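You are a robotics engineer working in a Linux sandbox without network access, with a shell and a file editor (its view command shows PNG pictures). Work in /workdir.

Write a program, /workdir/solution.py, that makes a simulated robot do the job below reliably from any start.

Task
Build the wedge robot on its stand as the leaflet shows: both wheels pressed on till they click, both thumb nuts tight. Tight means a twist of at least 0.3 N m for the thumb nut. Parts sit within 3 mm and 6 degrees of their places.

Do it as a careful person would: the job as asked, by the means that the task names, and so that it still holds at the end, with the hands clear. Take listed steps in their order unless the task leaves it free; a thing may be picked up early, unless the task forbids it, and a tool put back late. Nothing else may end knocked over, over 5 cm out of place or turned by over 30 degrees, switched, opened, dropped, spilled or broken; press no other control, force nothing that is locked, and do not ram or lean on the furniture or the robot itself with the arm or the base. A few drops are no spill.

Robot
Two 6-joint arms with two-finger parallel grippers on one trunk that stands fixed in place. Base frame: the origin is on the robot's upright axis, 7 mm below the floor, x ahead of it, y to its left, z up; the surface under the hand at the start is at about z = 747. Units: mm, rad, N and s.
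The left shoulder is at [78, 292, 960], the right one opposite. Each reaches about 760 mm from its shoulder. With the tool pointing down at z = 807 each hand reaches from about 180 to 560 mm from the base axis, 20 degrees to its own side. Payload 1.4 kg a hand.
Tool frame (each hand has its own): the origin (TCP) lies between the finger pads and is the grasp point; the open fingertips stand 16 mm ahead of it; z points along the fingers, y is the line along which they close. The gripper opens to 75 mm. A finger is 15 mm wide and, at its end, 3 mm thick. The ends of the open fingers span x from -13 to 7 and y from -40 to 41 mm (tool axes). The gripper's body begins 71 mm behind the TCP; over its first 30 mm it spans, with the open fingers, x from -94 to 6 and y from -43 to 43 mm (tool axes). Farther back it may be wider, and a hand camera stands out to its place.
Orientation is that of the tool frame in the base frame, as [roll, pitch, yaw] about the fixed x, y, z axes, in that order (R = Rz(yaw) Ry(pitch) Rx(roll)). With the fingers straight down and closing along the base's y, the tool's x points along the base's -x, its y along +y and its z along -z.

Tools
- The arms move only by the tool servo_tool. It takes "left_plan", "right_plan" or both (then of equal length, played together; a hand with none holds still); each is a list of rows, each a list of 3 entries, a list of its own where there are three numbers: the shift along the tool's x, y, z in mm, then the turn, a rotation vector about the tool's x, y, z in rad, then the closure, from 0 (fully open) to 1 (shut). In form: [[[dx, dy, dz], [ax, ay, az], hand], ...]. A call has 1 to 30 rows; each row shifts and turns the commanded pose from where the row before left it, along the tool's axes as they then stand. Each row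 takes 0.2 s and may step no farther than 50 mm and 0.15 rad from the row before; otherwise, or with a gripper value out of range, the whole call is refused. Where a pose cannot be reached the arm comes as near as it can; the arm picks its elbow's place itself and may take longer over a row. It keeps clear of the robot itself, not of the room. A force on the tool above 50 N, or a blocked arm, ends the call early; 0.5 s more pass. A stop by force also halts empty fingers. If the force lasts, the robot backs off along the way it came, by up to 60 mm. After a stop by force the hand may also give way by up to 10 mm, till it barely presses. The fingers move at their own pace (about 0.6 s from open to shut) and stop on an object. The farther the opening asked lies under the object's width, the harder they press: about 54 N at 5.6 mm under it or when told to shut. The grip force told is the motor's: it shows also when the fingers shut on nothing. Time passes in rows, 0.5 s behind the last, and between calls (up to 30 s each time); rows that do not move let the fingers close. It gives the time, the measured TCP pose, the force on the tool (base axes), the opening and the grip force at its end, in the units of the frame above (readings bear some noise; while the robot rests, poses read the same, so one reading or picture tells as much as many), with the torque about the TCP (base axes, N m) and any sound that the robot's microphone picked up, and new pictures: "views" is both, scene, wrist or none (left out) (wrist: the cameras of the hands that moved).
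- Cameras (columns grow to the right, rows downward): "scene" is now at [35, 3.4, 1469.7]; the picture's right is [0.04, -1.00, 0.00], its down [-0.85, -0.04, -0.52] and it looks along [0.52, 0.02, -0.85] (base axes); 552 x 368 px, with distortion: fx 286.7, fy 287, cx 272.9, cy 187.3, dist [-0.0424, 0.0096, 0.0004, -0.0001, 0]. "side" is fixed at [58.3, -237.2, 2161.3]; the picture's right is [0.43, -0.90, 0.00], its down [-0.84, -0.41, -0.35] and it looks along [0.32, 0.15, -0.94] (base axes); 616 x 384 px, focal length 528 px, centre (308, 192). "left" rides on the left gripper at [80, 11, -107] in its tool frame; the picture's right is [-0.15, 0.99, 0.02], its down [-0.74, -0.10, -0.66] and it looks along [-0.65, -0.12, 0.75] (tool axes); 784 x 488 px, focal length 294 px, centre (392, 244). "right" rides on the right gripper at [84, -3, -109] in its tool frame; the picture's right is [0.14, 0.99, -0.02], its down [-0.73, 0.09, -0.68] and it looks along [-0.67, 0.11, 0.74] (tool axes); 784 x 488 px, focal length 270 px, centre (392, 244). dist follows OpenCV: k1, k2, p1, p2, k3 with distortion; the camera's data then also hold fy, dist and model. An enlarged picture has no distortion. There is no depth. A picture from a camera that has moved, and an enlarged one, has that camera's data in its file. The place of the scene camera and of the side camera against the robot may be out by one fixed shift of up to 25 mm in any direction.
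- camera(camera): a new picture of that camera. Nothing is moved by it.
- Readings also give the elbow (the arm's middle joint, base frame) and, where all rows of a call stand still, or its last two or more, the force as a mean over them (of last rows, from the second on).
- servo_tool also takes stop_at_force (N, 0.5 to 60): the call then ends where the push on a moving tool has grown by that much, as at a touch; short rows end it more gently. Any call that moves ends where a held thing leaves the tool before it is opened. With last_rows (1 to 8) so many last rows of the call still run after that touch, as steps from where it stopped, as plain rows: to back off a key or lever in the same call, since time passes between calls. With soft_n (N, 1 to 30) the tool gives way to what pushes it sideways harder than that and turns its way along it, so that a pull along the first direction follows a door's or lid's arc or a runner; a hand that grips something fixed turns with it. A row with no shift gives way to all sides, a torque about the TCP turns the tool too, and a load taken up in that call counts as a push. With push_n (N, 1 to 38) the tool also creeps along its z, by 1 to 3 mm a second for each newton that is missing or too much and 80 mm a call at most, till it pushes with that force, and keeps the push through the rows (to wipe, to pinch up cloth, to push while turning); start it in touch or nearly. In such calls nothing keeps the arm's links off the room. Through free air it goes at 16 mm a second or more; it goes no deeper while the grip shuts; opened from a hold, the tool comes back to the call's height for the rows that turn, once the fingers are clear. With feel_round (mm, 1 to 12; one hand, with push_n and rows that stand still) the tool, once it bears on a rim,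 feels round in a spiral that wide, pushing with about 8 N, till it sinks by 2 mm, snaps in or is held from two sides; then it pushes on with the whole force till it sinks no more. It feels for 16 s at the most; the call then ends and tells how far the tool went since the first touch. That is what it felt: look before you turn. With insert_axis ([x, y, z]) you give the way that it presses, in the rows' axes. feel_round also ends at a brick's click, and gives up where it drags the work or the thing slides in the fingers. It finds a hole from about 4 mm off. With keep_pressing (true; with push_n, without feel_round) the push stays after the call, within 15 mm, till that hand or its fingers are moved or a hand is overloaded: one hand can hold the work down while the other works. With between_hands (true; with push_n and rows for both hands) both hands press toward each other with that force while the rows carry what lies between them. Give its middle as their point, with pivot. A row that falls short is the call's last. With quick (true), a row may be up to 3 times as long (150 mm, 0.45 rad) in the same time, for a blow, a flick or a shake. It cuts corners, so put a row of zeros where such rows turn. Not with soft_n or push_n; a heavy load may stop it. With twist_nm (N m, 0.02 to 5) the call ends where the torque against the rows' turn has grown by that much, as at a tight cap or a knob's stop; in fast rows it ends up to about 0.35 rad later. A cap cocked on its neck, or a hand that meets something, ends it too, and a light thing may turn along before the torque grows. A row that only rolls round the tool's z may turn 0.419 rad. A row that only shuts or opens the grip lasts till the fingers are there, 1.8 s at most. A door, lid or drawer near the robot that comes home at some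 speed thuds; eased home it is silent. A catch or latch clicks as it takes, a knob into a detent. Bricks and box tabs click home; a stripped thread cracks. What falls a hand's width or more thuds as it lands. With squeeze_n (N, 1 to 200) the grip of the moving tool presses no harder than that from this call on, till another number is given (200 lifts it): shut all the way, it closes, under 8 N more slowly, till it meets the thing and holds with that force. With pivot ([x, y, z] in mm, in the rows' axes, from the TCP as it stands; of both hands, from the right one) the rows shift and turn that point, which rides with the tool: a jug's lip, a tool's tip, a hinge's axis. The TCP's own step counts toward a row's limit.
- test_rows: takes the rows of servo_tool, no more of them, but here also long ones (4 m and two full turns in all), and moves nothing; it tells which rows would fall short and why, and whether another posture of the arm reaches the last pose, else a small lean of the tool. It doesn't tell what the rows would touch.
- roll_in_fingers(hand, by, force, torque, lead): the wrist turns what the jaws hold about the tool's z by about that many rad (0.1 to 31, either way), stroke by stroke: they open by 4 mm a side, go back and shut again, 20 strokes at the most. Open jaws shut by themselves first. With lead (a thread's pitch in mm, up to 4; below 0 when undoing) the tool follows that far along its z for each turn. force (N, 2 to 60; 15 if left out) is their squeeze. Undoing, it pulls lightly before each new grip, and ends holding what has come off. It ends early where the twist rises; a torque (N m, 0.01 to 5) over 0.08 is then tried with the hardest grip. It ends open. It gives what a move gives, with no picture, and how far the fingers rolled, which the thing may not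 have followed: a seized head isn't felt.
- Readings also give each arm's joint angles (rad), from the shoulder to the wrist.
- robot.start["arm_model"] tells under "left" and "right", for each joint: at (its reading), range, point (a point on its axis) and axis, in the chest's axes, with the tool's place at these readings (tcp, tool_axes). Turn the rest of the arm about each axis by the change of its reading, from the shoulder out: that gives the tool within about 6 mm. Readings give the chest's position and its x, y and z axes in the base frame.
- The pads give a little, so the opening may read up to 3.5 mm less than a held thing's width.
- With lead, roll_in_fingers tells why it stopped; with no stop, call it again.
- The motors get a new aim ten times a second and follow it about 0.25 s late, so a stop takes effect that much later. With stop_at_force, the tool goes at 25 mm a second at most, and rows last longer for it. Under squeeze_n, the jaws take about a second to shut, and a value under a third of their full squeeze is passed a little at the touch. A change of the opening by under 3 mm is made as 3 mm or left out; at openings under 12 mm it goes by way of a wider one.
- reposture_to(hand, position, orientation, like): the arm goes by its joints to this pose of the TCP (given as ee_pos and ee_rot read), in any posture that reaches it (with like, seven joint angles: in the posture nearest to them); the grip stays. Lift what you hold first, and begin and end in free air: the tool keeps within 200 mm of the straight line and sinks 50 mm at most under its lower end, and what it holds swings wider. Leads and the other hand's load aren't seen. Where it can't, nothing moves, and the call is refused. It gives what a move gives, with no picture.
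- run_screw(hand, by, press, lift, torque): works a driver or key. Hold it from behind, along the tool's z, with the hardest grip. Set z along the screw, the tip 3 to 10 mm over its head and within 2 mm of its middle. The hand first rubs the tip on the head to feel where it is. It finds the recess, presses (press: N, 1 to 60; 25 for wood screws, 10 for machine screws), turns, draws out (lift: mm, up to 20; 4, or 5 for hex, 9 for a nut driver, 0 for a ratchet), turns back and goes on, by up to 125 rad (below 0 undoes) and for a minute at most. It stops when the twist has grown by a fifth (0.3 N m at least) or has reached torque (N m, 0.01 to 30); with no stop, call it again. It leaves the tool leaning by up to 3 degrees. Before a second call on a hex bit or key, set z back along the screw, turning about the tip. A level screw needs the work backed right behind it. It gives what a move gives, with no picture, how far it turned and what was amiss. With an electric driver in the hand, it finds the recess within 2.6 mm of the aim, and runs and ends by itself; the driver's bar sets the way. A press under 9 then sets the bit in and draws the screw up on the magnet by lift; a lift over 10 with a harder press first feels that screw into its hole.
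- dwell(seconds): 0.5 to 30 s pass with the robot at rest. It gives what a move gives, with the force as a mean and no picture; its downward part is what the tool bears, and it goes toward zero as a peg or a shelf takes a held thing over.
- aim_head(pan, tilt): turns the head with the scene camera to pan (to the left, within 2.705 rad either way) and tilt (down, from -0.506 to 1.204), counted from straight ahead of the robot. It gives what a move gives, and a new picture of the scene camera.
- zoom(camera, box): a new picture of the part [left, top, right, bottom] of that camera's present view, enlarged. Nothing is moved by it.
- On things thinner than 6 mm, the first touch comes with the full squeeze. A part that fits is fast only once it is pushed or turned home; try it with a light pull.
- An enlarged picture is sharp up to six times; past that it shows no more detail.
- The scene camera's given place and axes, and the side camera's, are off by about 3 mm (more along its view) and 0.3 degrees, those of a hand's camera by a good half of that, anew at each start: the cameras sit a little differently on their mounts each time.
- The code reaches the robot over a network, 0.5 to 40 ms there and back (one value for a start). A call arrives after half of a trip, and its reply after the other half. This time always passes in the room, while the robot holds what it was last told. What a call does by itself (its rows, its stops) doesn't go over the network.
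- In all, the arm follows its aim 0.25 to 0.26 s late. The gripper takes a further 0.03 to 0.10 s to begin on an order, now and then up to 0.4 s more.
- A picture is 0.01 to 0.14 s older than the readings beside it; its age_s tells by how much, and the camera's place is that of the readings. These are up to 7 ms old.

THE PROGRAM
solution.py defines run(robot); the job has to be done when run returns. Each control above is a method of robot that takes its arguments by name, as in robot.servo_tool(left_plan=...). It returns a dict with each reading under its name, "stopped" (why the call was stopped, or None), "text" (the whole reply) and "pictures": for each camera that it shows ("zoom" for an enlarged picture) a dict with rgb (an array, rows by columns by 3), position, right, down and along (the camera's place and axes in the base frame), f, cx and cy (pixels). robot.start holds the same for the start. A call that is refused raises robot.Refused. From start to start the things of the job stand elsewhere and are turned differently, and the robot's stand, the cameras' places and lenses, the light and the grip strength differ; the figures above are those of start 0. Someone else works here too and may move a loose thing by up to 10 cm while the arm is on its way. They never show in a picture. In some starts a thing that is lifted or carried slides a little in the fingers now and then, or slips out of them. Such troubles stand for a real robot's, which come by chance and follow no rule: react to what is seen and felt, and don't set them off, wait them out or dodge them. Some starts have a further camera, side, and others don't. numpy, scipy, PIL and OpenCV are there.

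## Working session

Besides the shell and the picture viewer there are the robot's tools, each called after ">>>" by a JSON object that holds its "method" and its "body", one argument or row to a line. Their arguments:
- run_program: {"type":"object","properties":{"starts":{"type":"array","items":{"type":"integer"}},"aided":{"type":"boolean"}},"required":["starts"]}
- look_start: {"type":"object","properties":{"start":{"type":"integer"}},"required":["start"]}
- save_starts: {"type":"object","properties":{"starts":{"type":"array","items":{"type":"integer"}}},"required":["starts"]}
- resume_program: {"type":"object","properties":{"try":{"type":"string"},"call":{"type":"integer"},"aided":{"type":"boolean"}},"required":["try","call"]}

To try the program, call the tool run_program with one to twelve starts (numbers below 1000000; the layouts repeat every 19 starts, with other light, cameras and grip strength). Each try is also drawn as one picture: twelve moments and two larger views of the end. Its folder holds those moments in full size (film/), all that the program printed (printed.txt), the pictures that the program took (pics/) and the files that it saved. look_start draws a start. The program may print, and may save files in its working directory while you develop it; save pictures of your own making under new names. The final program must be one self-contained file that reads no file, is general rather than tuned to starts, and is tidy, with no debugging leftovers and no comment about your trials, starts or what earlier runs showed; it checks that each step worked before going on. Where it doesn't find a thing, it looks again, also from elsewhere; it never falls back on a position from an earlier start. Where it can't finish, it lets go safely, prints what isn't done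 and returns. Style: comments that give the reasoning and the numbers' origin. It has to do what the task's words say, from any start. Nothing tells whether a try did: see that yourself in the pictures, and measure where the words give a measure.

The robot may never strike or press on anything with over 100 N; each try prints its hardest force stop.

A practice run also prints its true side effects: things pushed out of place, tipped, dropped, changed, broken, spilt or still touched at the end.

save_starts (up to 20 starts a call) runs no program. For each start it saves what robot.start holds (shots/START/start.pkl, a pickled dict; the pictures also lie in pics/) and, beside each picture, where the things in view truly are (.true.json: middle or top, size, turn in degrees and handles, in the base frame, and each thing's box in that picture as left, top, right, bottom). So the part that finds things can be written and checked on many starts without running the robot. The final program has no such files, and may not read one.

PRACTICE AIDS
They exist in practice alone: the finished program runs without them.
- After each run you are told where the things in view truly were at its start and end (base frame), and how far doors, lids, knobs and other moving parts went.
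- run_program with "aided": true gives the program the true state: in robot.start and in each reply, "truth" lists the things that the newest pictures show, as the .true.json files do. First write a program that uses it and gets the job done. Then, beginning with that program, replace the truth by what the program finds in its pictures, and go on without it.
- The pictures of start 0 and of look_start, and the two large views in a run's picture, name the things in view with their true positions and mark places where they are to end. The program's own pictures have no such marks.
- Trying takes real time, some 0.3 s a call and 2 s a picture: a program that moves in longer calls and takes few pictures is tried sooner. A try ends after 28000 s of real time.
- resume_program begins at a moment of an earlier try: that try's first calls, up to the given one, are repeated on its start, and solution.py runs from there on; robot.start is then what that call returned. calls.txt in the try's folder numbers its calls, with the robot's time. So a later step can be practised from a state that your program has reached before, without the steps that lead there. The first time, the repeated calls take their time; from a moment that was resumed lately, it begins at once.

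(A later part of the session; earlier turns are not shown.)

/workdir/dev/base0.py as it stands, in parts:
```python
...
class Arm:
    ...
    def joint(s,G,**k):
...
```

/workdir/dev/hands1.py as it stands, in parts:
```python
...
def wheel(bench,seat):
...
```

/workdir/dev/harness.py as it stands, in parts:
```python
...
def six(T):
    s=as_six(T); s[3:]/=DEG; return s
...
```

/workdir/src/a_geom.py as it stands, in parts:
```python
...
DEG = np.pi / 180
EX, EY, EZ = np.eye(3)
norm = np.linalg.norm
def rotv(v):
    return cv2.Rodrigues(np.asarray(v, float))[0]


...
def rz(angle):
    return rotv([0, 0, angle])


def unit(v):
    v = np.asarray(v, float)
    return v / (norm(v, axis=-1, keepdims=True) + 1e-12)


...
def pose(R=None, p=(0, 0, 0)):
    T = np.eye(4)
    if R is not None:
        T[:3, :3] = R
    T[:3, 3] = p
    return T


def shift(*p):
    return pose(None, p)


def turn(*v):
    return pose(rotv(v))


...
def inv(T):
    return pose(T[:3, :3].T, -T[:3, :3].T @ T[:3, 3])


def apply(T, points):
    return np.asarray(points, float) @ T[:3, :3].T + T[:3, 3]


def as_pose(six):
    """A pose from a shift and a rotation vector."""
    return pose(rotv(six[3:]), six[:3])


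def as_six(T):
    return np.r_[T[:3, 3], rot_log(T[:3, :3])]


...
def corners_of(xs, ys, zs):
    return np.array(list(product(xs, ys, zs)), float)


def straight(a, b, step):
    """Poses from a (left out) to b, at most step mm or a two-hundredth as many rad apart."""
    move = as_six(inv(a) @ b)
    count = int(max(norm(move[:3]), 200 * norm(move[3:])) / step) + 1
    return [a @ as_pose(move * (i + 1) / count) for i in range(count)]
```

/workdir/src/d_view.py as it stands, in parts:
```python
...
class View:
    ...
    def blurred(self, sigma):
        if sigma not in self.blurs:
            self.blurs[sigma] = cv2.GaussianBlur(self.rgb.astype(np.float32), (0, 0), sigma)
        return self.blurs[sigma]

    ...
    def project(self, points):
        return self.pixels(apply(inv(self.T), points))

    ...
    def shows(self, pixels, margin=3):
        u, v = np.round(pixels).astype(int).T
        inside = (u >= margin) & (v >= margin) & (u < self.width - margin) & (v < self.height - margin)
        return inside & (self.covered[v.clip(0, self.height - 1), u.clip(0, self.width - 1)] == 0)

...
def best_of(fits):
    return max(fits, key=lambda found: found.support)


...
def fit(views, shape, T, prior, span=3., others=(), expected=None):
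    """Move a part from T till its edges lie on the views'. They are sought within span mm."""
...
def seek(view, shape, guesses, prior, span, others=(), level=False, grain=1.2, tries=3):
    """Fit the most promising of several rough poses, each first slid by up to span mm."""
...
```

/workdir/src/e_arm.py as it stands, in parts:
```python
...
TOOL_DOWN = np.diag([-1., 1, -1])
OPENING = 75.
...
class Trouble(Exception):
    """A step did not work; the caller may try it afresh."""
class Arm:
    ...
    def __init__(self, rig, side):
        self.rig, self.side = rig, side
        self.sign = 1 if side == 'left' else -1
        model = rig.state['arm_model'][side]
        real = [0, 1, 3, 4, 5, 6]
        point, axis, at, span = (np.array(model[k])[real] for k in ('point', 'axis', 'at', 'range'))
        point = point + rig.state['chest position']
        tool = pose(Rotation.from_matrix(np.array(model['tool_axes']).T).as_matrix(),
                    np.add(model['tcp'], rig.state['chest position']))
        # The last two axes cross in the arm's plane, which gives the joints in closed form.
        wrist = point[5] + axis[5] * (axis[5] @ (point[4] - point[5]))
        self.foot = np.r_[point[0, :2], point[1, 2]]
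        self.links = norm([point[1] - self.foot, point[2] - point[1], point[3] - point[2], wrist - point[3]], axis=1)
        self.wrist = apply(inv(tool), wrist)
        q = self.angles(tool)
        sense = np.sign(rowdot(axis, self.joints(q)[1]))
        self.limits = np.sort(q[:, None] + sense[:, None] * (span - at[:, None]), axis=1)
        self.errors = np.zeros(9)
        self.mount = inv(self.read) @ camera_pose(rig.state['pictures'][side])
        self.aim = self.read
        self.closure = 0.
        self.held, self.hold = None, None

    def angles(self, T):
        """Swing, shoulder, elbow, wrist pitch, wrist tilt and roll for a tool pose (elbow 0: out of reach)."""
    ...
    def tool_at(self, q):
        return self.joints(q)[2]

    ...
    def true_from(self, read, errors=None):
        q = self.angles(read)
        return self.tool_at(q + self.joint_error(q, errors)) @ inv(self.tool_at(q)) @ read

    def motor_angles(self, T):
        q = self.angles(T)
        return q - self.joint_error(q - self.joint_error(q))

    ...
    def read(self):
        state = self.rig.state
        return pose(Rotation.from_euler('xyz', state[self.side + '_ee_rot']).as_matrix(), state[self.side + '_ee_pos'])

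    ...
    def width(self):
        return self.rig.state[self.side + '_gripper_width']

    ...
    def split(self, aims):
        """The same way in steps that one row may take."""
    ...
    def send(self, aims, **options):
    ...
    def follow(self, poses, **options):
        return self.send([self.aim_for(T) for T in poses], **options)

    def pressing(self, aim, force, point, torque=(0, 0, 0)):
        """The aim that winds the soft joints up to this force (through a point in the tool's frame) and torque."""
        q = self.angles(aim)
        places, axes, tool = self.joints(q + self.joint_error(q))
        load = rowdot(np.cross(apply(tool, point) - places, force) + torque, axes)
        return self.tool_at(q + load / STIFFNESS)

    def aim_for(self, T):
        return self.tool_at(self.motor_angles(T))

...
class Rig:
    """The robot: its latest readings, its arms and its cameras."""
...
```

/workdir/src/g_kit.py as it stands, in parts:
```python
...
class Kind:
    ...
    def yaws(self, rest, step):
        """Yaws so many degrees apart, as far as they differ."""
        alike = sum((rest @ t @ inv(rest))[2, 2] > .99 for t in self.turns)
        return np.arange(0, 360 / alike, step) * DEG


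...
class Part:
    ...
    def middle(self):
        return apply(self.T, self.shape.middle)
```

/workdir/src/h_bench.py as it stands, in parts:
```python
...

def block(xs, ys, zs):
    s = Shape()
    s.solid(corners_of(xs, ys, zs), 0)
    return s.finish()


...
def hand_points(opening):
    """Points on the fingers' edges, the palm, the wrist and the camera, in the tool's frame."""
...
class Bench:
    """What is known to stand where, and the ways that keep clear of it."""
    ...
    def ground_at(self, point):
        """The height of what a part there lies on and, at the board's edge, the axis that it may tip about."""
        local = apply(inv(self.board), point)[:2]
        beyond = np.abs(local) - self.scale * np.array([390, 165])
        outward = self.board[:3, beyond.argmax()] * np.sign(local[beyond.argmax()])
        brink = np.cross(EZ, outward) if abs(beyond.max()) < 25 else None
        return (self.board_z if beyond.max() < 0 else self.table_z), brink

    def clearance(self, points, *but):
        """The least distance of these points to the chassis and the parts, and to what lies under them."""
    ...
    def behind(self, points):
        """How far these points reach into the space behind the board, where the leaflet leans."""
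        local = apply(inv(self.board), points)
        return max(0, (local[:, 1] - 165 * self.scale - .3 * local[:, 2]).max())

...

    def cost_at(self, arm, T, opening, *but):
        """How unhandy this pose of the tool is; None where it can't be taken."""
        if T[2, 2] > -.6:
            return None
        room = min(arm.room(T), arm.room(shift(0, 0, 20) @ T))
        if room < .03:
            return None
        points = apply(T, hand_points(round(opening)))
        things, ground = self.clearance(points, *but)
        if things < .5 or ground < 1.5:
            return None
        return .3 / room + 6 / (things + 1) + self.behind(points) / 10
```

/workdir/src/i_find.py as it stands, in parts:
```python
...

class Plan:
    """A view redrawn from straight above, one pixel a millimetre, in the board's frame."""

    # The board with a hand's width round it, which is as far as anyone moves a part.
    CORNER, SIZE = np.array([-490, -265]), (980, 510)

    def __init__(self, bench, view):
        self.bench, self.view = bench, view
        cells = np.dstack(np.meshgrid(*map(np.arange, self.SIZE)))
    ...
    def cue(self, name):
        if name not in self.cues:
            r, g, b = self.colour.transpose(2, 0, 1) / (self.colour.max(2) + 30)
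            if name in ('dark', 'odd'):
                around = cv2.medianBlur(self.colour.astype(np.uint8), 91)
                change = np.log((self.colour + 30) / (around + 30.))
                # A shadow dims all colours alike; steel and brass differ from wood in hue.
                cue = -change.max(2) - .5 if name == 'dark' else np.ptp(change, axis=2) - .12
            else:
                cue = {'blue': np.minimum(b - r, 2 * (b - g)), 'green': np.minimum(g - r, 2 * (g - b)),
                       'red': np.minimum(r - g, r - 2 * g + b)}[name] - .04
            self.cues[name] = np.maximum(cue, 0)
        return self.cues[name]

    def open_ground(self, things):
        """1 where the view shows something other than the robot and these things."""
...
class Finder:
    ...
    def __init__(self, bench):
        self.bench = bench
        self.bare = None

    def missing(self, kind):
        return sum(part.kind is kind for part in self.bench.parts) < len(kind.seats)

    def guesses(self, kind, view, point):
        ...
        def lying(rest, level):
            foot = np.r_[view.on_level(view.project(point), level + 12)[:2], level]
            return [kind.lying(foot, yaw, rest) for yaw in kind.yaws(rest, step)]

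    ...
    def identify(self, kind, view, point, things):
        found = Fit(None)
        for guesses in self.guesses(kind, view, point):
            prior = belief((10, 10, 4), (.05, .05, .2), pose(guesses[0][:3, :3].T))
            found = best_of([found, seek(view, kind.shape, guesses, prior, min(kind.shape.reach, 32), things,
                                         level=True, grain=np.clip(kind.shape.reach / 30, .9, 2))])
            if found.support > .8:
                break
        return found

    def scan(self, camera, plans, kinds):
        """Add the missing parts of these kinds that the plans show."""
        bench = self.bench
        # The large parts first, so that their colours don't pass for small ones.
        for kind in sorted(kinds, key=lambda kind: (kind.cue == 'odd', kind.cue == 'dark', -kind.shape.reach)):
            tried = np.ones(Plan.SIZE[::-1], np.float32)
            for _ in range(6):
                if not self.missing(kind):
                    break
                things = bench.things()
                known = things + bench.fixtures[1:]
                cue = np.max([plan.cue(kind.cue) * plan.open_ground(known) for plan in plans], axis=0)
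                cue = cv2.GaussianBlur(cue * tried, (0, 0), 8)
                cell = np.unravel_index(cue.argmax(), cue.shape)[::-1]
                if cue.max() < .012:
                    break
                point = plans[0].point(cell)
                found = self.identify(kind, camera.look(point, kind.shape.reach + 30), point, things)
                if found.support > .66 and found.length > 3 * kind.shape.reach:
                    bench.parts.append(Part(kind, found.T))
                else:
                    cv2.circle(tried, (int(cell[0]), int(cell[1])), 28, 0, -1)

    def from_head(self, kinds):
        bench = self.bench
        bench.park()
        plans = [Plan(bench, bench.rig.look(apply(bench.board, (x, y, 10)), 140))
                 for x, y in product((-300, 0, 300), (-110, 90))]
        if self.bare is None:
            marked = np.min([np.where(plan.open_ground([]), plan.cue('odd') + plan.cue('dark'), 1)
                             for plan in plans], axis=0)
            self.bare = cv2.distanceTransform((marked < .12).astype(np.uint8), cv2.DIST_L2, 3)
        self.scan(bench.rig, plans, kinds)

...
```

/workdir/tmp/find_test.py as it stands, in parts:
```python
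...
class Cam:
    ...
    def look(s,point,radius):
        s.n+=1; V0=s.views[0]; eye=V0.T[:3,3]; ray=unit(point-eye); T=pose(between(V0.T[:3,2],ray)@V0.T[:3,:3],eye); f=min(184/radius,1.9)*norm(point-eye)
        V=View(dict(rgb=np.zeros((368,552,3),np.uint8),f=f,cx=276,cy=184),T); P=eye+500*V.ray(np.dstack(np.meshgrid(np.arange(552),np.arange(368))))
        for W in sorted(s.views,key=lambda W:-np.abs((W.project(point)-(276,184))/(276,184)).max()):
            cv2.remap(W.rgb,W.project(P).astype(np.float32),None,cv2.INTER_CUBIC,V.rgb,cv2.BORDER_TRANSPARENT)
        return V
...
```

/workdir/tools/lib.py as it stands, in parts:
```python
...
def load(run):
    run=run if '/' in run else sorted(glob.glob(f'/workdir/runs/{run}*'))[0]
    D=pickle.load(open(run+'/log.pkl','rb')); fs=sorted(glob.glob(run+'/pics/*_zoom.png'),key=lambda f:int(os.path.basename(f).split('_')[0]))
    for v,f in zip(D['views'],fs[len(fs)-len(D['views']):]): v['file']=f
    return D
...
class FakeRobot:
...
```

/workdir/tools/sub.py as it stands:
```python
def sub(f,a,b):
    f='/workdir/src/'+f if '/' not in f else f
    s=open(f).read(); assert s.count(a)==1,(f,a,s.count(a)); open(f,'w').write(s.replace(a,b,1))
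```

View /workdir/tmp/a.png

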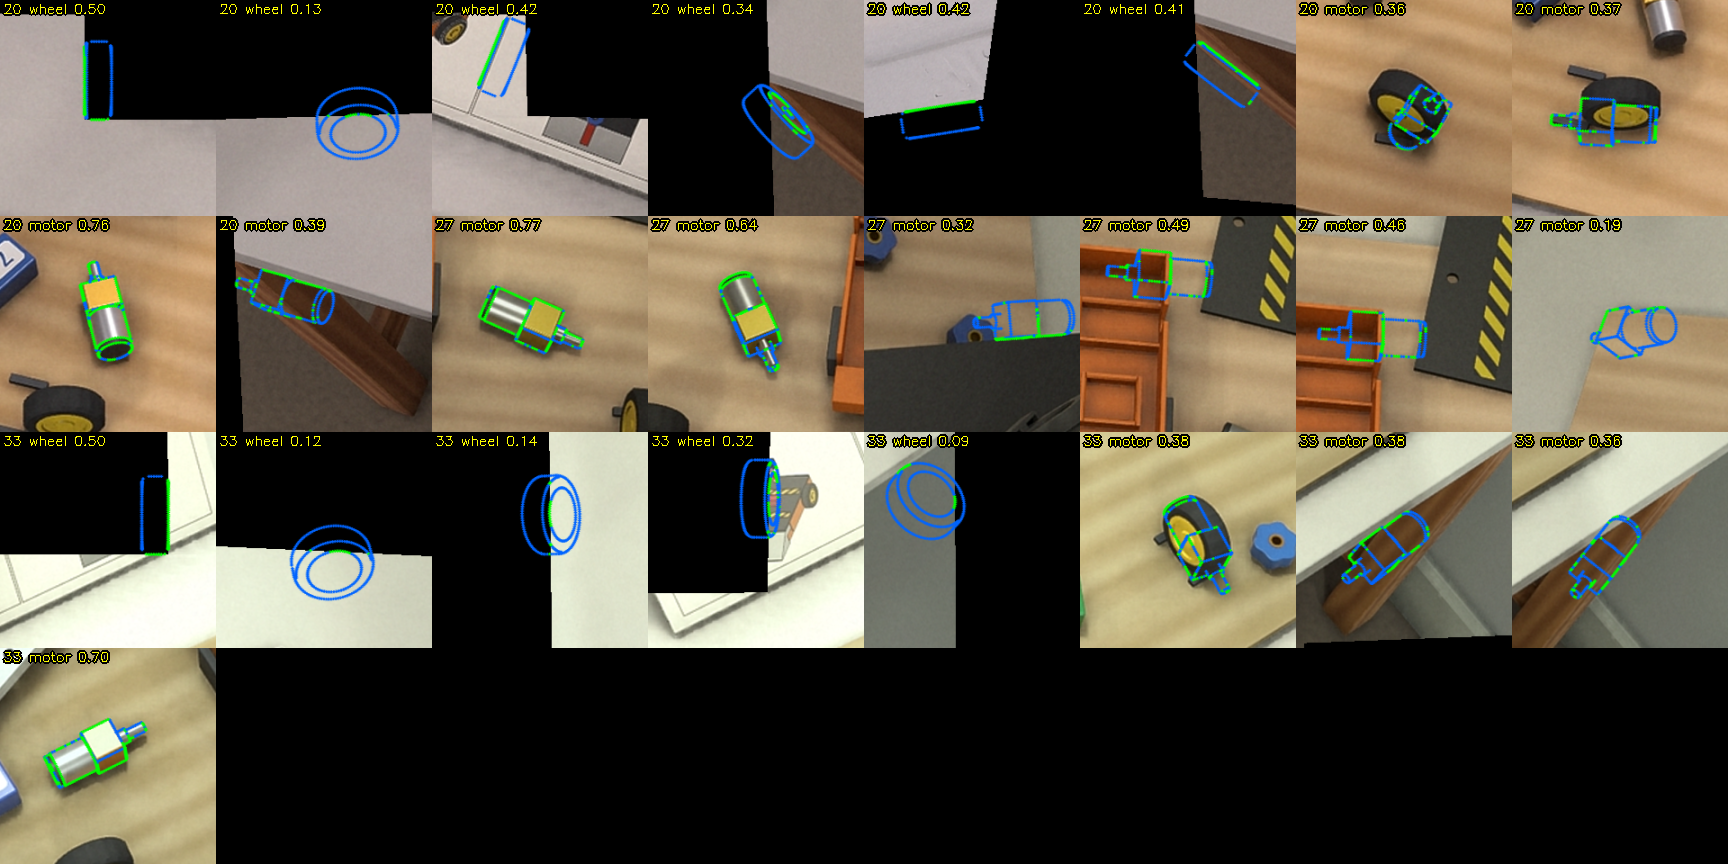

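```bash
cd /workdir && python3 - <<'EOF'
exec(open('tools/sub.py').read())
s=open('src/i_find.py').read()
a=s.index("        # The large parts first"); b=s.index("    def from_head")
s=s[:a]+'''        # The surest colours first, so that the parts they find are out of the way of the vaguer ones.
        for colour in ('red', 'blue', 'green', 'dark', 'odd'):
            likely = self.likely.copy()
            for _ in range(6):
                wanted = [kind for kind in kinds if kind.cue == colour and self.missing(kind)]
                if not wanted:
                    break
                things = bench.things()
                cue = np.max([plan.cue(colour) * plan.open_ground(things + bench.fixtures[1:]) for plan in plans], 0)
                cue = cv2.GaussianBlur(cue * likely, (0, 0), 8)
                u, v = np.unravel_index(cue.argmax(), cue.shape)[::-1]
                if cue.max() < .008:
                    break
                point = plans[0].point((u, v))
                view = camera.look(point, max(kind.shape.reach for kind in wanted) + 30)
                fits = {self.identify(kind, view, point, things): kind for kind in wanted}
                found = best_of(fits)
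                if found.support > SURE:
                    bench.parts.append(Part(fits[found], found.T))
                    face_wheel(bench.parts[-1], view, bench.scale)
                else:
                    cv2.circle(likely, (int(u), int(v)), 28, 0, -1)

'''+s[b:]
open('src/i_find.py','w').write(s)
sub('i_find.py',"        self.bare = None\n","""        self.bare = None
        cells = np.dstack(np.meshgrid(*map(np.arange, Plan.SIZE))) + Plan.CORNER
        # Off the board come the leaflet's pictures, the table's edge and the floor.
        self.likely = np.interp((np.abs(cells) - bench.scale * BOARD).max(2), (10, 50), (1, .2))
""")
sub('i_find.py',"""            found = best_of([found, seek(view, kind.shape, guesses, prior, min(kind.shape.reach, 32), things,
                                         level=True, grain=np.clip(kind.shape.reach / 30, .9, 2))])
            if found.support > .8:
""","""            other = seek(view, kind.shape, guesses, prior, min(kind.shape.reach, 32), things,
                         level=True, grain=np.clip(kind.shape.reach / 30, .9, 2))
            if other.length > 2 * kind.shape.reach:
                found = best_of([found, other])
            if found.support > .8:
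""")
sub('i_find.py',"""            if name in ('dark', 'odd'):
                around = cv2.medianBlur(self.colour.astype(np.uint8), 91)
                change = np.log((self.colour + 30) / (around + 30.))
                # A shadow dims all colours alike; steel and brass differ from wood in hue.
                cue = -change.max(2) - .5 if name == 'dark' else np.ptp(change, axis=2) - .12
""","""            if name == 'dark':
                # Darker than a shadow, and no wider than a wheel.
                cue = cv2.morphologyEx(np.log(self.colour.max(2) + 30), cv2.MORPH_BLACKHAT, np.ones((61, 61))) - .5
            elif name == 'odd':
                # A shadow dims all colours alike; steel and brass differ in hue from the wood round them.
                around = cv2.medianBlur(self.colour.astype(np.uint8), 91)
                cue = np.ptp(np.log((self.colour + 30) / (around + 30.)), axis=2) - .12
""")
sub('i_find.py',"class Plan:",'''# Chance lays up to half of a part's edges on those of other things.
SURE = .6


def face_wheel(part, view, scale):
    """Tell a wheel's sides apart by the bore, which shows dark from 22 degrees off the face."""
    if part.faced:
        return
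    toward = unit(apply(inv(part.T), view.T[:3, 3]))[0]

    def brightness(radii):
        points = [(8 * np.sign(toward), r * np.cos(a), r * np.sin(a)) for r in radii for a in np.arange(16) * np.pi / 8]
        pixels = view.project(apply(part.T, scale * np.array(points)))
        u, v = np.round(pixels[view.shows(pixels)]).astype(int).T
        return view.blurred(.8)[v, u, :2].mean(1)

    bore, hub = brightness((1, 2, 2.6, 3.2)), brightness((8, 10, 12))
    if abs(toward) > .38 and len(bore) > 55 and len(hub) > 20:
        part.faced = True
        if (np.percentile(bore, 15) < .72 * np.median(hub)) == (toward > 0):
            part.T = part.T @ turn(0, 0, np.pi)


class Plan:''')
sub('h_bench.py',"self.scale * np.array([390, 165])","self.scale * BOARD")
sub('h_bench.py',"def block(","# Half the board's length and width.\nBOARD = np.array([390, 165])\n\n\ndef block(")
EOF
python3 tmp/find_test.py 20 22 24 26 27 28 29 33
```

```text
20 10s 15 missing ['receiver'] ram-47/15.8 pla+90/12.4 ram+91/16.2 bat-29/5.4 nut+97/12.5 bat-31/5.4 nut+99/12.4 bat+99/9.1 whe-99/9.0 whe+99/8.8 mot+76/6.7 mot+84/6.8
22 8s 16 missing [] ram-56/12.9 pla+87/11.3 ram+94/16.6 bat+91/9.2 nut-69/5.2 nut+95/12.5 nut+97/12.9 rec+91/8.3 whe+92/8.5 whe+97/8.3 mot+75/7.2 mot+71/6.7
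24 10s 16 missing [] ram-53/15.0 pla+100/11.5 ram+86/16.0 bat-43/5.5 nut+97/12.4 bat-41/6.0 nut+93/12.8 bat+97/9.1 rec+87/8.2 whe+89/8.0 whe+96/8.6 mot+82/7.1 mot+78/7.0
26 9s 16 missing [] ram-41/16.2 pla+90/11.6 ram+90/17.5 bat-28/5.4 nut+97/12.7 bat+97/9.0 nut-89/4.3 nut+83/13.1 rec+93/8.3 whe+100/8.4 whe+98/8.5 mot+85/7.2 mot+73/6.7
27 10s 16 missing [] ram+88/16.9 pla-21/8.5 pla+97/12.0 bat-33/4.5 nut+97/12.6 bat-22/5.5 nut+61/12.5 bat+87/9.1 rec+84/8.2 whe+96/8.3 whe+99/8.5 mot+77/7.0 mot+64/7.0
28 10s 16 missing [] ram-49/13.2 pla+87/11.1 ram+87/17.9 bat-36/9.0 nut+81/11.9 bat-34/5.6 nut+98/12.7 bat+97/9.0 rec+86/8.1 whe+99/8.9 whe+100/8.8 mot+85/7.0 mot+70/6.7
29 10s 16 missing [] ram-53/15.2 pla+99/12.0 ram+89/16.0 bat-41/5.5 nut+94/12.5 bat-35/4.3 nut+91/12.7 bat+97/9.2 rec+90/8.0 whe-100/8.8 whe+90/8.4 mot+85/7.2 mot+74/6.9
33 9s 16 missing [] ram-42/13.4 pla+92/10.9 ram+91/16.5 bat-25/5.7 nut+98/12.1 bat+88/9.1 nut-56/5.2 nut+93/12.6 rec+83/8.2 whe+98/8.6 whe+96/9.2 mot+90/7.0 mot+70/6.8
```

```bash
cd /workdir && python3 - <<'EOF'
exec(open('tools/sub.py').read())
sub('i_find.py',"                found = best_of(fits)\n","                found = max(fits, key=lambda f: (f.support - SURE) * f.length)\n")
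s=open('src/h_bench.py').read()
s=s[:s.index("    def cost_at(")]+'''    def crowding(self, T, opening, *but):
        """How tight it is round the hand at this pose; None where it doesn't fit."""
        points = apply(T, hand_points(round(opening)))
        things, ground = self.clearance(points, *but)
        if things < .5 or ground < 1.5:
            return None
        return 6 / (things + 1) + self.behind(points) / 10

    def vantage(self, point, worth=lambda arm, eye: 0):
        """A free arm and a pose of its tool from which its camera has a close view of this point."""
        options = []
        for arm, yaw, lean, height in product(self.rig.arms, range(0, 360, 20), (-15, 0, 15, 30), (45, 75)):
            R = rz(yaw * DEG) @ TOOL_DOWN
            T = pose(R @ rotv([0, -lean * DEG, 0]), point + 25 * R[:, 0] + height * EZ)
            points = apply(T, hand_points(OPENING))
            if not arm.held and arm.room(T) > .06 and min(self.clearance(points)) > 12:
                merit = worth(arm, (T @ arm.mount)[:3, 3]) - .02 / arm.room(T) - self.behind(points) / 100
                options.append((merit - height / 1000, arm, T))
        if not options:
            raise Trouble('no hand gets a view of it')
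        return max(options, key=lambda option: option[0])[1:]
'''
open('src/h_bench.py','w').write(s)
sub('e_arm.py',"""                self.aim = self.read
                break
""","""                self.aim = self.read
                if 'twist_nm' in options and 'twist' in reply['stopped']:
                    break
                raise Trouble(f"the {self.side} arm was stopped: {reply['stopped']}")
""")
sub('e_arm.py',"    def pressing(",'''    def glide(self, *poses, step=6):
        """Straight lines through these poses, slowly enough for the soft joints to keep to them."""
        corners = (self.true_from(self.aim),) + poses
        self.follow([T for a, b in zip(corners, poses) for T in straight(a, b, step)] + [poses[-1]])

    def settle(self, T):
        """Joint friction leaves the tool up to 3 mm off; a fading shiver brings that under 1 mm."""
        q = self.motor_angles(T)
        way = [self.aim_for(pose_) for pose_ in straight(self.true_from(self.aim), T, 4)]
        self.send(way + [self.tool_at(q + SHIVER * (-1) ** i * max(0, 1 - i / 14)) for i in range(17)])
        # What is left in free air is the load's sag and the drift of the reckoned aim.
        if norm((self.read - self.aim)[:3, 3]) < 5:
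            self.aim = self.read

    def nudge(self, T):
        """Make up for what the readings show to be missing to this pose."""
        for _ in range(3):
            miss = as_six(inv(self.tool) @ T)
            if not 1.2 < norm(miss[:3]) < 9:
                break
            self.send([self.aim @ as_pose(.8 * miss)] * 2)

    def fingers(self, opening):
        self.closure = 1 - min(opening, OPENING) / OPENING
        self.send([self.aim] * 2)

    def pressing(''')
sub('e_arm.py',"PALM =","# Some three times the angle within which friction holds each joint.\nSHIVER = np.array([8, 25, -25, 15, 15, 15]) * 1e-3\nPALM =")
EOF
cat > src/j_route.py <<'EOF'


# -------------------------------------------------------- choosing grips

class Move:
    """One carry: the part's pose at both ends, among those that look alike, and how it is held."""

    def __init__(self, arm, grip, start, goal, last):
        self.arm, self.grip, self.last = arm, grip, last
        (_, self.start, self.opening), self.goal = start, goal[1]
        self.cost = start[0] + goal[0] + grip.cost


class Router:
    """Finds a grip that fits both where a part lies and at its seat, else a place to set it down and grip anew."""

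    def __init__(self, bench, finder):
        self.bench, self.finder = bench, finder

    def holds(self, part, T, spares=(22, 10)):
        """For each arm and grip that can hold the part at T: the cost, the part's pose and the fingers' opening."""
        best = {}
        for t, grip in product(part.kind.turns, part.kind.grips):
            tool = T @ t @ grip.T
            if tool[2, 2] > -.6:
                continue
            rooms = {arm: min(arm.room(tool), arm.room(shift(0, 0, 25) @ tool)) for arm in self.bench.rig.arms}
            if max(rooms.values()) < .03:
                continue
            for spare in spares:
                opening = min(OPENING, grip.width + spare)
                crowding = self.bench.crowding(tool, opening, part)
                if crowding is None:
                    continue
                for arm, room in rooms.items():
                    cost = crowding + .3 / max(room, 1e-3) + (spares[0] - spare) / 8 + 8 * tool[2, 1] ** 2
                    if room > .03 and cost < best.get((arm, grip), [np.inf])[0]:
                        best[arm, grip] = cost, T @ t, opening
                if crowding < 1.5:
                    break
        return best

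    @staticmethod
    def link(starts, goals, last=False):
        moves = [Move(*key, start, goals[key], last) for key, start in starts.items() if key in goals]
        return min(moves, key=lambda move: move.cost, default=None)

    def free_spot(self, part, arm):
        """A bare place on the board with room round it, where this arm works at ease."""
        bench, reach = self.bench, part.shape.reach
        spots = apply(bench.board, corners_of(range(-330, 331, 15), range(-110, 111, 15), [0]))
        crowd = np.min([norm((spots - apply(T, shape.middle))[:, :2], axis=1) - shape.reach
                        for shape, T in bench.things(part)], axis=0) - reach
        bare = np.array([self.finder.bare_round(spot) for spot in spots]) - .8 * reach
        merit = (np.minimum(crowd, 70) + 10 * np.minimum(crowd - 5, 0) + 10 * np.minimum(bare - 5, 0)
                 - .4 * np.abs(norm((spots - arm.foot)[:, :2], axis=1) - 360) + np.minimum(spots[:, 0] - 330, 0))
        return spots[merit.argmax()]

    def stops(self, part, rests):
        spots = [self.free_spot(part, arm) for arm in self.bench.rig.arms]
        return [self.holds(part, part.kind.lying(spot, yaw, rest), [22])
                for spot in spots for rest in rests for yaw in part.kind.yaws(rest, 30)]

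    def next_move(self, part, goals):
        """The first carry of the cheapest way to one of these holds; each setting down counts 4."""
        starts = self.holds(part, part.T)
        direct = self.link(starts, goals, True)
        ways = [(direct.cost, direct)] if direct else []
        if not starts or not goals:
            raise Trouble(f'there is no room to grip the {part.kind.name}')
        if direct and direct.cost < min(cost + grip.cost for (_, grip), (cost, *_) in goals.items()) + 6:
            return direct
        for rests in (part.kind.rests[:1], part.kind.rests):
            stops = self.stops(part, rests)
            firsts = [(stop, move) for stop in stops if (move := self.link(starts, stop))]
            lasts = [(stop, move) for stop in stops if (move := self.link(stop, goals))]
            for (here, first), (there, last) in product(firsts, lasts):
                if here is there:
                    ways.append((first.cost + 4 + last.cost, first))
                elif middle := self.link(here, there):
                    ways.append((first.cost + 4 + middle.cost + 4 + last.cost, first))
            if ways:
                return min(ways, key=lambda way: way[0])[1]
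        raise Trouble(f'no chain of grips brings the {part.kind.name} to its seat')
EOF
cat > tmp/route_test.py <<'EOF'
exec(open('/workdir/tools/lib.py').read())
class Fd:
    def bare_round(s,p): return 200
for n in map(int,sys.argv[1:]):
    rig=Rig(FakeRobot(n)); tr={}
    for f in glob.glob(f'shots/{n}/pics/*.true.json'):
        x=json.load(open(f))
        for t in (x if isinstance(x,list) else x['things']): tr[t['name'],t['centre'][1]]=t
    ch=[t for t in tr.values() if 'chassis' in t['name']][0]; s=max(ch['size'])/150
    b=Bench(rig,s,pose(rz(ch['yaw']*DEG),ch['centre'][:2]+[ch['foot_top_z'][0]])); K={k.name:k for k in b.kinds}; K['pack']=K['battery']; rng=np.random.default_rng(n)
    for t in tr.values():
        k=K.get(t['name'].split()[-1])
        if k: b.parts.append(Part(k,pose(rz((t['yaw']+(rng.choice([90,270]) if k.name=='wheel' else 0))*DEG),t['centre'])@shift(*-k.shape.middle)))
    R=Router(b,Fd()); out=[]; t0=time.time()
    for k in b.kinds:
        for seat in k.seats:
            ps=[p for p in b.parts if p.kind is k and p.seat is None]
            if not ps: continue
            p=min(ps,key=lambda p:norm(p.middle-(b.place@seat)[:3,3])); o=k.name[:2]+':'
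            try:
                for i in range(3):
                    m=R.next_move(p,R.holds(p,b.place@seat,[5])); p.T=m.goal; o+=f"{m.arm.side[0]}{m.cost:.0f}"
                    if m.last: break
            except Trouble as e: o+='FAIL'+str(e)[:12]
            p.T=b.place@seat; p.seat=seat; out.append(o)
    print(n,f'{time.time()-t0:.0f}s',*out,flush=True)
EOF
export OMP_NUM_THREADS=1; python3 tmp/route_test.py 0 1 2 3 4 5 6 7 8 > tmp/r1.txt 2>&1 & python3 tmp/route_test.py 9 10 11 12 13 14 15 16 17 18 > tmp/r2.txt 2>&1; wait; cat tmp/r1.txt tmp/r2.txt
```

```text
0 4s mo:l4 mo:r3r5 wh:r6 wh:r1r3 re:r3 ba:l4 ra:l2 pl:r4 nu:r3 nu:r4
1 4s mo:l6 mo:r2r3 wh:l1r3 wh:r5 re:r7 ba:l4 ra:FAILthere is no  pl:r2 nu:r2 nu:l6
2 1s mo:l4 mo:r3 wh:r3 wh:r3 re:r3 ba:l3 ra:l2 pl:r2 nu:r2 nu:r5
3 1s mo:l4 mo:r3 wh:r5 wh:r5 re:r3 ba:l3 ra:FAILthere is no  pl:r2 nu:r5 nu:r3
Traceback (most recent call last):
  File "/workdir/tmp/route_test.py", line 9, in <module>
    ch=[t for t in tr.values() if 'chassis' in t['name']][0]; s=max(ch['size'])/150
       ~~~~~~~~~~~~~~~~~~~~~~~~~~~~~~~~~~~~~~~~~~~~~~~~~~^^^
IndexError: list index out of range
9 3s mo:l3 mo:r6 wh:l1r5 wh:r4 re:l4 ba:l3 ra:l2 pl:r4 nu:FAILthere is no  nu:l4
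10 4s mo:l3l3 mo:r4 wh:l2l4 wh:l6 re:r3 ba:l2 ra:l2l2 pl:r2 nu:l3 nu:r4
11 2s mo:l3r8 mo:r4 wh:r7 wh:r3 re:r3 ba:r3 ra:FAILthere is no  pl:r3 nu:r3 nu:l7
12 4s mo:l4 mo:r4 wh:r3r5 wh:l4 re:r6 ba:l3 ra:l2l2 pl:r2 nu:r3 nu:r4
13 4s mo:l2l3 mo:r6 wh:l5 wh:r9 re:l3 ba:l3 ra:l2 pl:r5 nu:l2 nu:r5
14 4s mo:l4 mo:FAILno chain of  wh:r2r3 wh:r4 re:r3 ba:l4 ra:l2 pl:r13 nu:r3 nu:r5
15 4s mo:r8 mo:r3 wh:l8 wh:r3l4 re:r3 ba:r9 ra:FAILthere is no  pl:r5 nu:l4 nu:r5
16 5s mo:l5 mo:r3r3 wh:r9 wh:r3 re:l4 ba:r5 ra:l2 pl:r2 nu:r3 nu:r3
17 2s mo:r6 mo:r3 wh:r3 wh:r4 re:r3 ba:l2r2 ra:l3 pl:r2 nu:FAILthere is no  nu:r3
18 2s mo:l4 mo:r6 wh:l5 wh:r7 re:r3 ba:l3 ra:l5 pl:r2 nu:FAILthere is no  nu:r3
```

```bash
cd /workdir && python3 - <<'EOF'
s=open('tmp/route_test.py').read()
s=s.replace("except Trouble as e: o+='FAIL'+str(e)[:12]","except Trouble as e: o+=f'FAIL(take {len(R.holds(p,p.T))} put {len(R.holds(p,b.place@seat,[5]))} at {p.middle.round()} chassis-rel {apply(inv(b.place),p.middle).round()} chassis {six(b.place).round()})'")
s=s.replace("    ch=[t for t in tr.values() if 'chassis' in t['name']][0];","    if n==4: tr[0]=dict(name='chassis',centre=[436,-8,784],yaw=-92,size=[148],foot_top_z=[763])\n    ch=[t for t in tr.values() if 'chassis' in t['name']][0];")
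open('tmp/route_test.py','w').write(s)
EOF
export OMP_NUM_THREADS=1; python3 tmp/route_test.py 1 3 4 5 6 7 8 > tmp/r1.txt 2>&1 & python3 tmp/route_test.py 9 11 14 15 17 18 > tmp/r2.txt 2>&1; wait; cat tmp/r1.txt tmp/r2.txt
```

```text
1 4s mo:l6 mo:r2r3 wh:l1r3 wh:r5 re:r7 ba:l4 ra:FAIL(take 0 put 9 at [528.  55. 760.] chassis-rel [-206.   76.   -4.] chassis [ 401. -124.  764.   -0.   -0. -105.]) pl:r2 nu:r2 nu:l6
3 1s mo:l4 mo:r3 wh:r5 wh:r5 re:r3 ba:l3 ra:FAIL(take 11 put 0 at [440.  -1. 756.] chassis-rel [-167.   75.   -3.] chassis [ 354. -162.  759.   -0.   -0.  -94.]) pl:r2 nu:r5 nu:r3
4 1s mo:l4 mo:r3 wh:l5 wh:r5 re:r3 ba:l3 ra:l2 pl:r2 nu:l2 nu:r4
5 4s mo:r7 mo:r7 wh:l4 wh:l3l3 re:l3 ba:l3 ra:l2l2 pl:r2 nu:r2 nu:r3
6 3s mo:l7 mo:r3r5 wh:r8 wh:r2r4 re:r5 ba:l3 ra:l4 pl:r4 nu:r3 nu:r5
7 4s mo:l3 mo:r3 wh:r4 wh:r2r7 re:l3 ba:r4 ra:l3 pl:r2 nu:FAIL(take 0 put 34 at [233. -54. 763.] chassis-rel [  30. -121.  -11.] chassis [357. -39. 774.  -0.  -0. -97.]) nu:r4
8 1s mo:r6 mo:r3 wh:r3 wh:r6 re:l3 ba:r6 ra:FAIL(take 15 put 0 at [506.  10. 761.] chassis-rel [-100.  132.   -4.] chassis [363. -73. 765.  -0.  -0. -97.]) pl:r3 nu:r3 nu:r5
9 3s mo:l3 mo:r6 wh:l1r5 wh:r4 re:l4 ba:l3 ra:l2 pl:r4 nu:FAIL(take 0 put 34 at [304. -71. 746.] chassis-rel [  49. -178.  -17.] chassis [465.  20. 763.   0.   0. -76.]) nu:l4
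11 1s mo:l3r8 mo:r4 wh:r7 wh:r3 re:r3 ba:r3 ra:FAIL(take 0 put 18 at [594. 184. 766.] chassis-rel [-275.  112.   -4.] chassis [482. -91. 770.   0.   0. -90.]) pl:r3 nu:r3 nu:l7
14 4s mo:l4 mo:FAIL(take 20 put 5 at [ 546. -138.  751.] chassis-rel [143.   2.  -9.] chassis [473. -15. 760.   0.   0. -60.]) wh:r2r3 wh:r4 re:r3 ba:l4 ra:l2 pl:r13 nu:r3 nu:r5
15 4s mo:r8 mo:r3 wh:l8 wh:r3l4 re:r3 ba:r9 ra:FAIL(take 12 put 0 at [420. 194. 761.] chassis-rel [-199.   80.   -4.] chassis [340.  -5. 765.   0.   0. -90.]) pl:r5 nu:l4 nu:r5
17 3s mo:r6 mo:r3 wh:r3 wh:r4 re:r3 ba:l2r2 ra:l3 pl:r2 nu:FAIL(take 0 put 34 at [233. -78. 762.] chassis-rel [ -21. -123.  -12.] chassis [ 354. -110.  774.   -0.   -0.  -95.]) nu:r3
18 2s mo:l4 mo:r6 wh:l5 wh:r7 re:r3 ba:l3 ra:l5 pl:r2 nu:FAIL(take 0 put 34 at [298.  14. 765.] chassis-rel [ -20. -101.  -12.] chassis [397. -13. 777.  -0.  -0. -94.]) nu:r3
```

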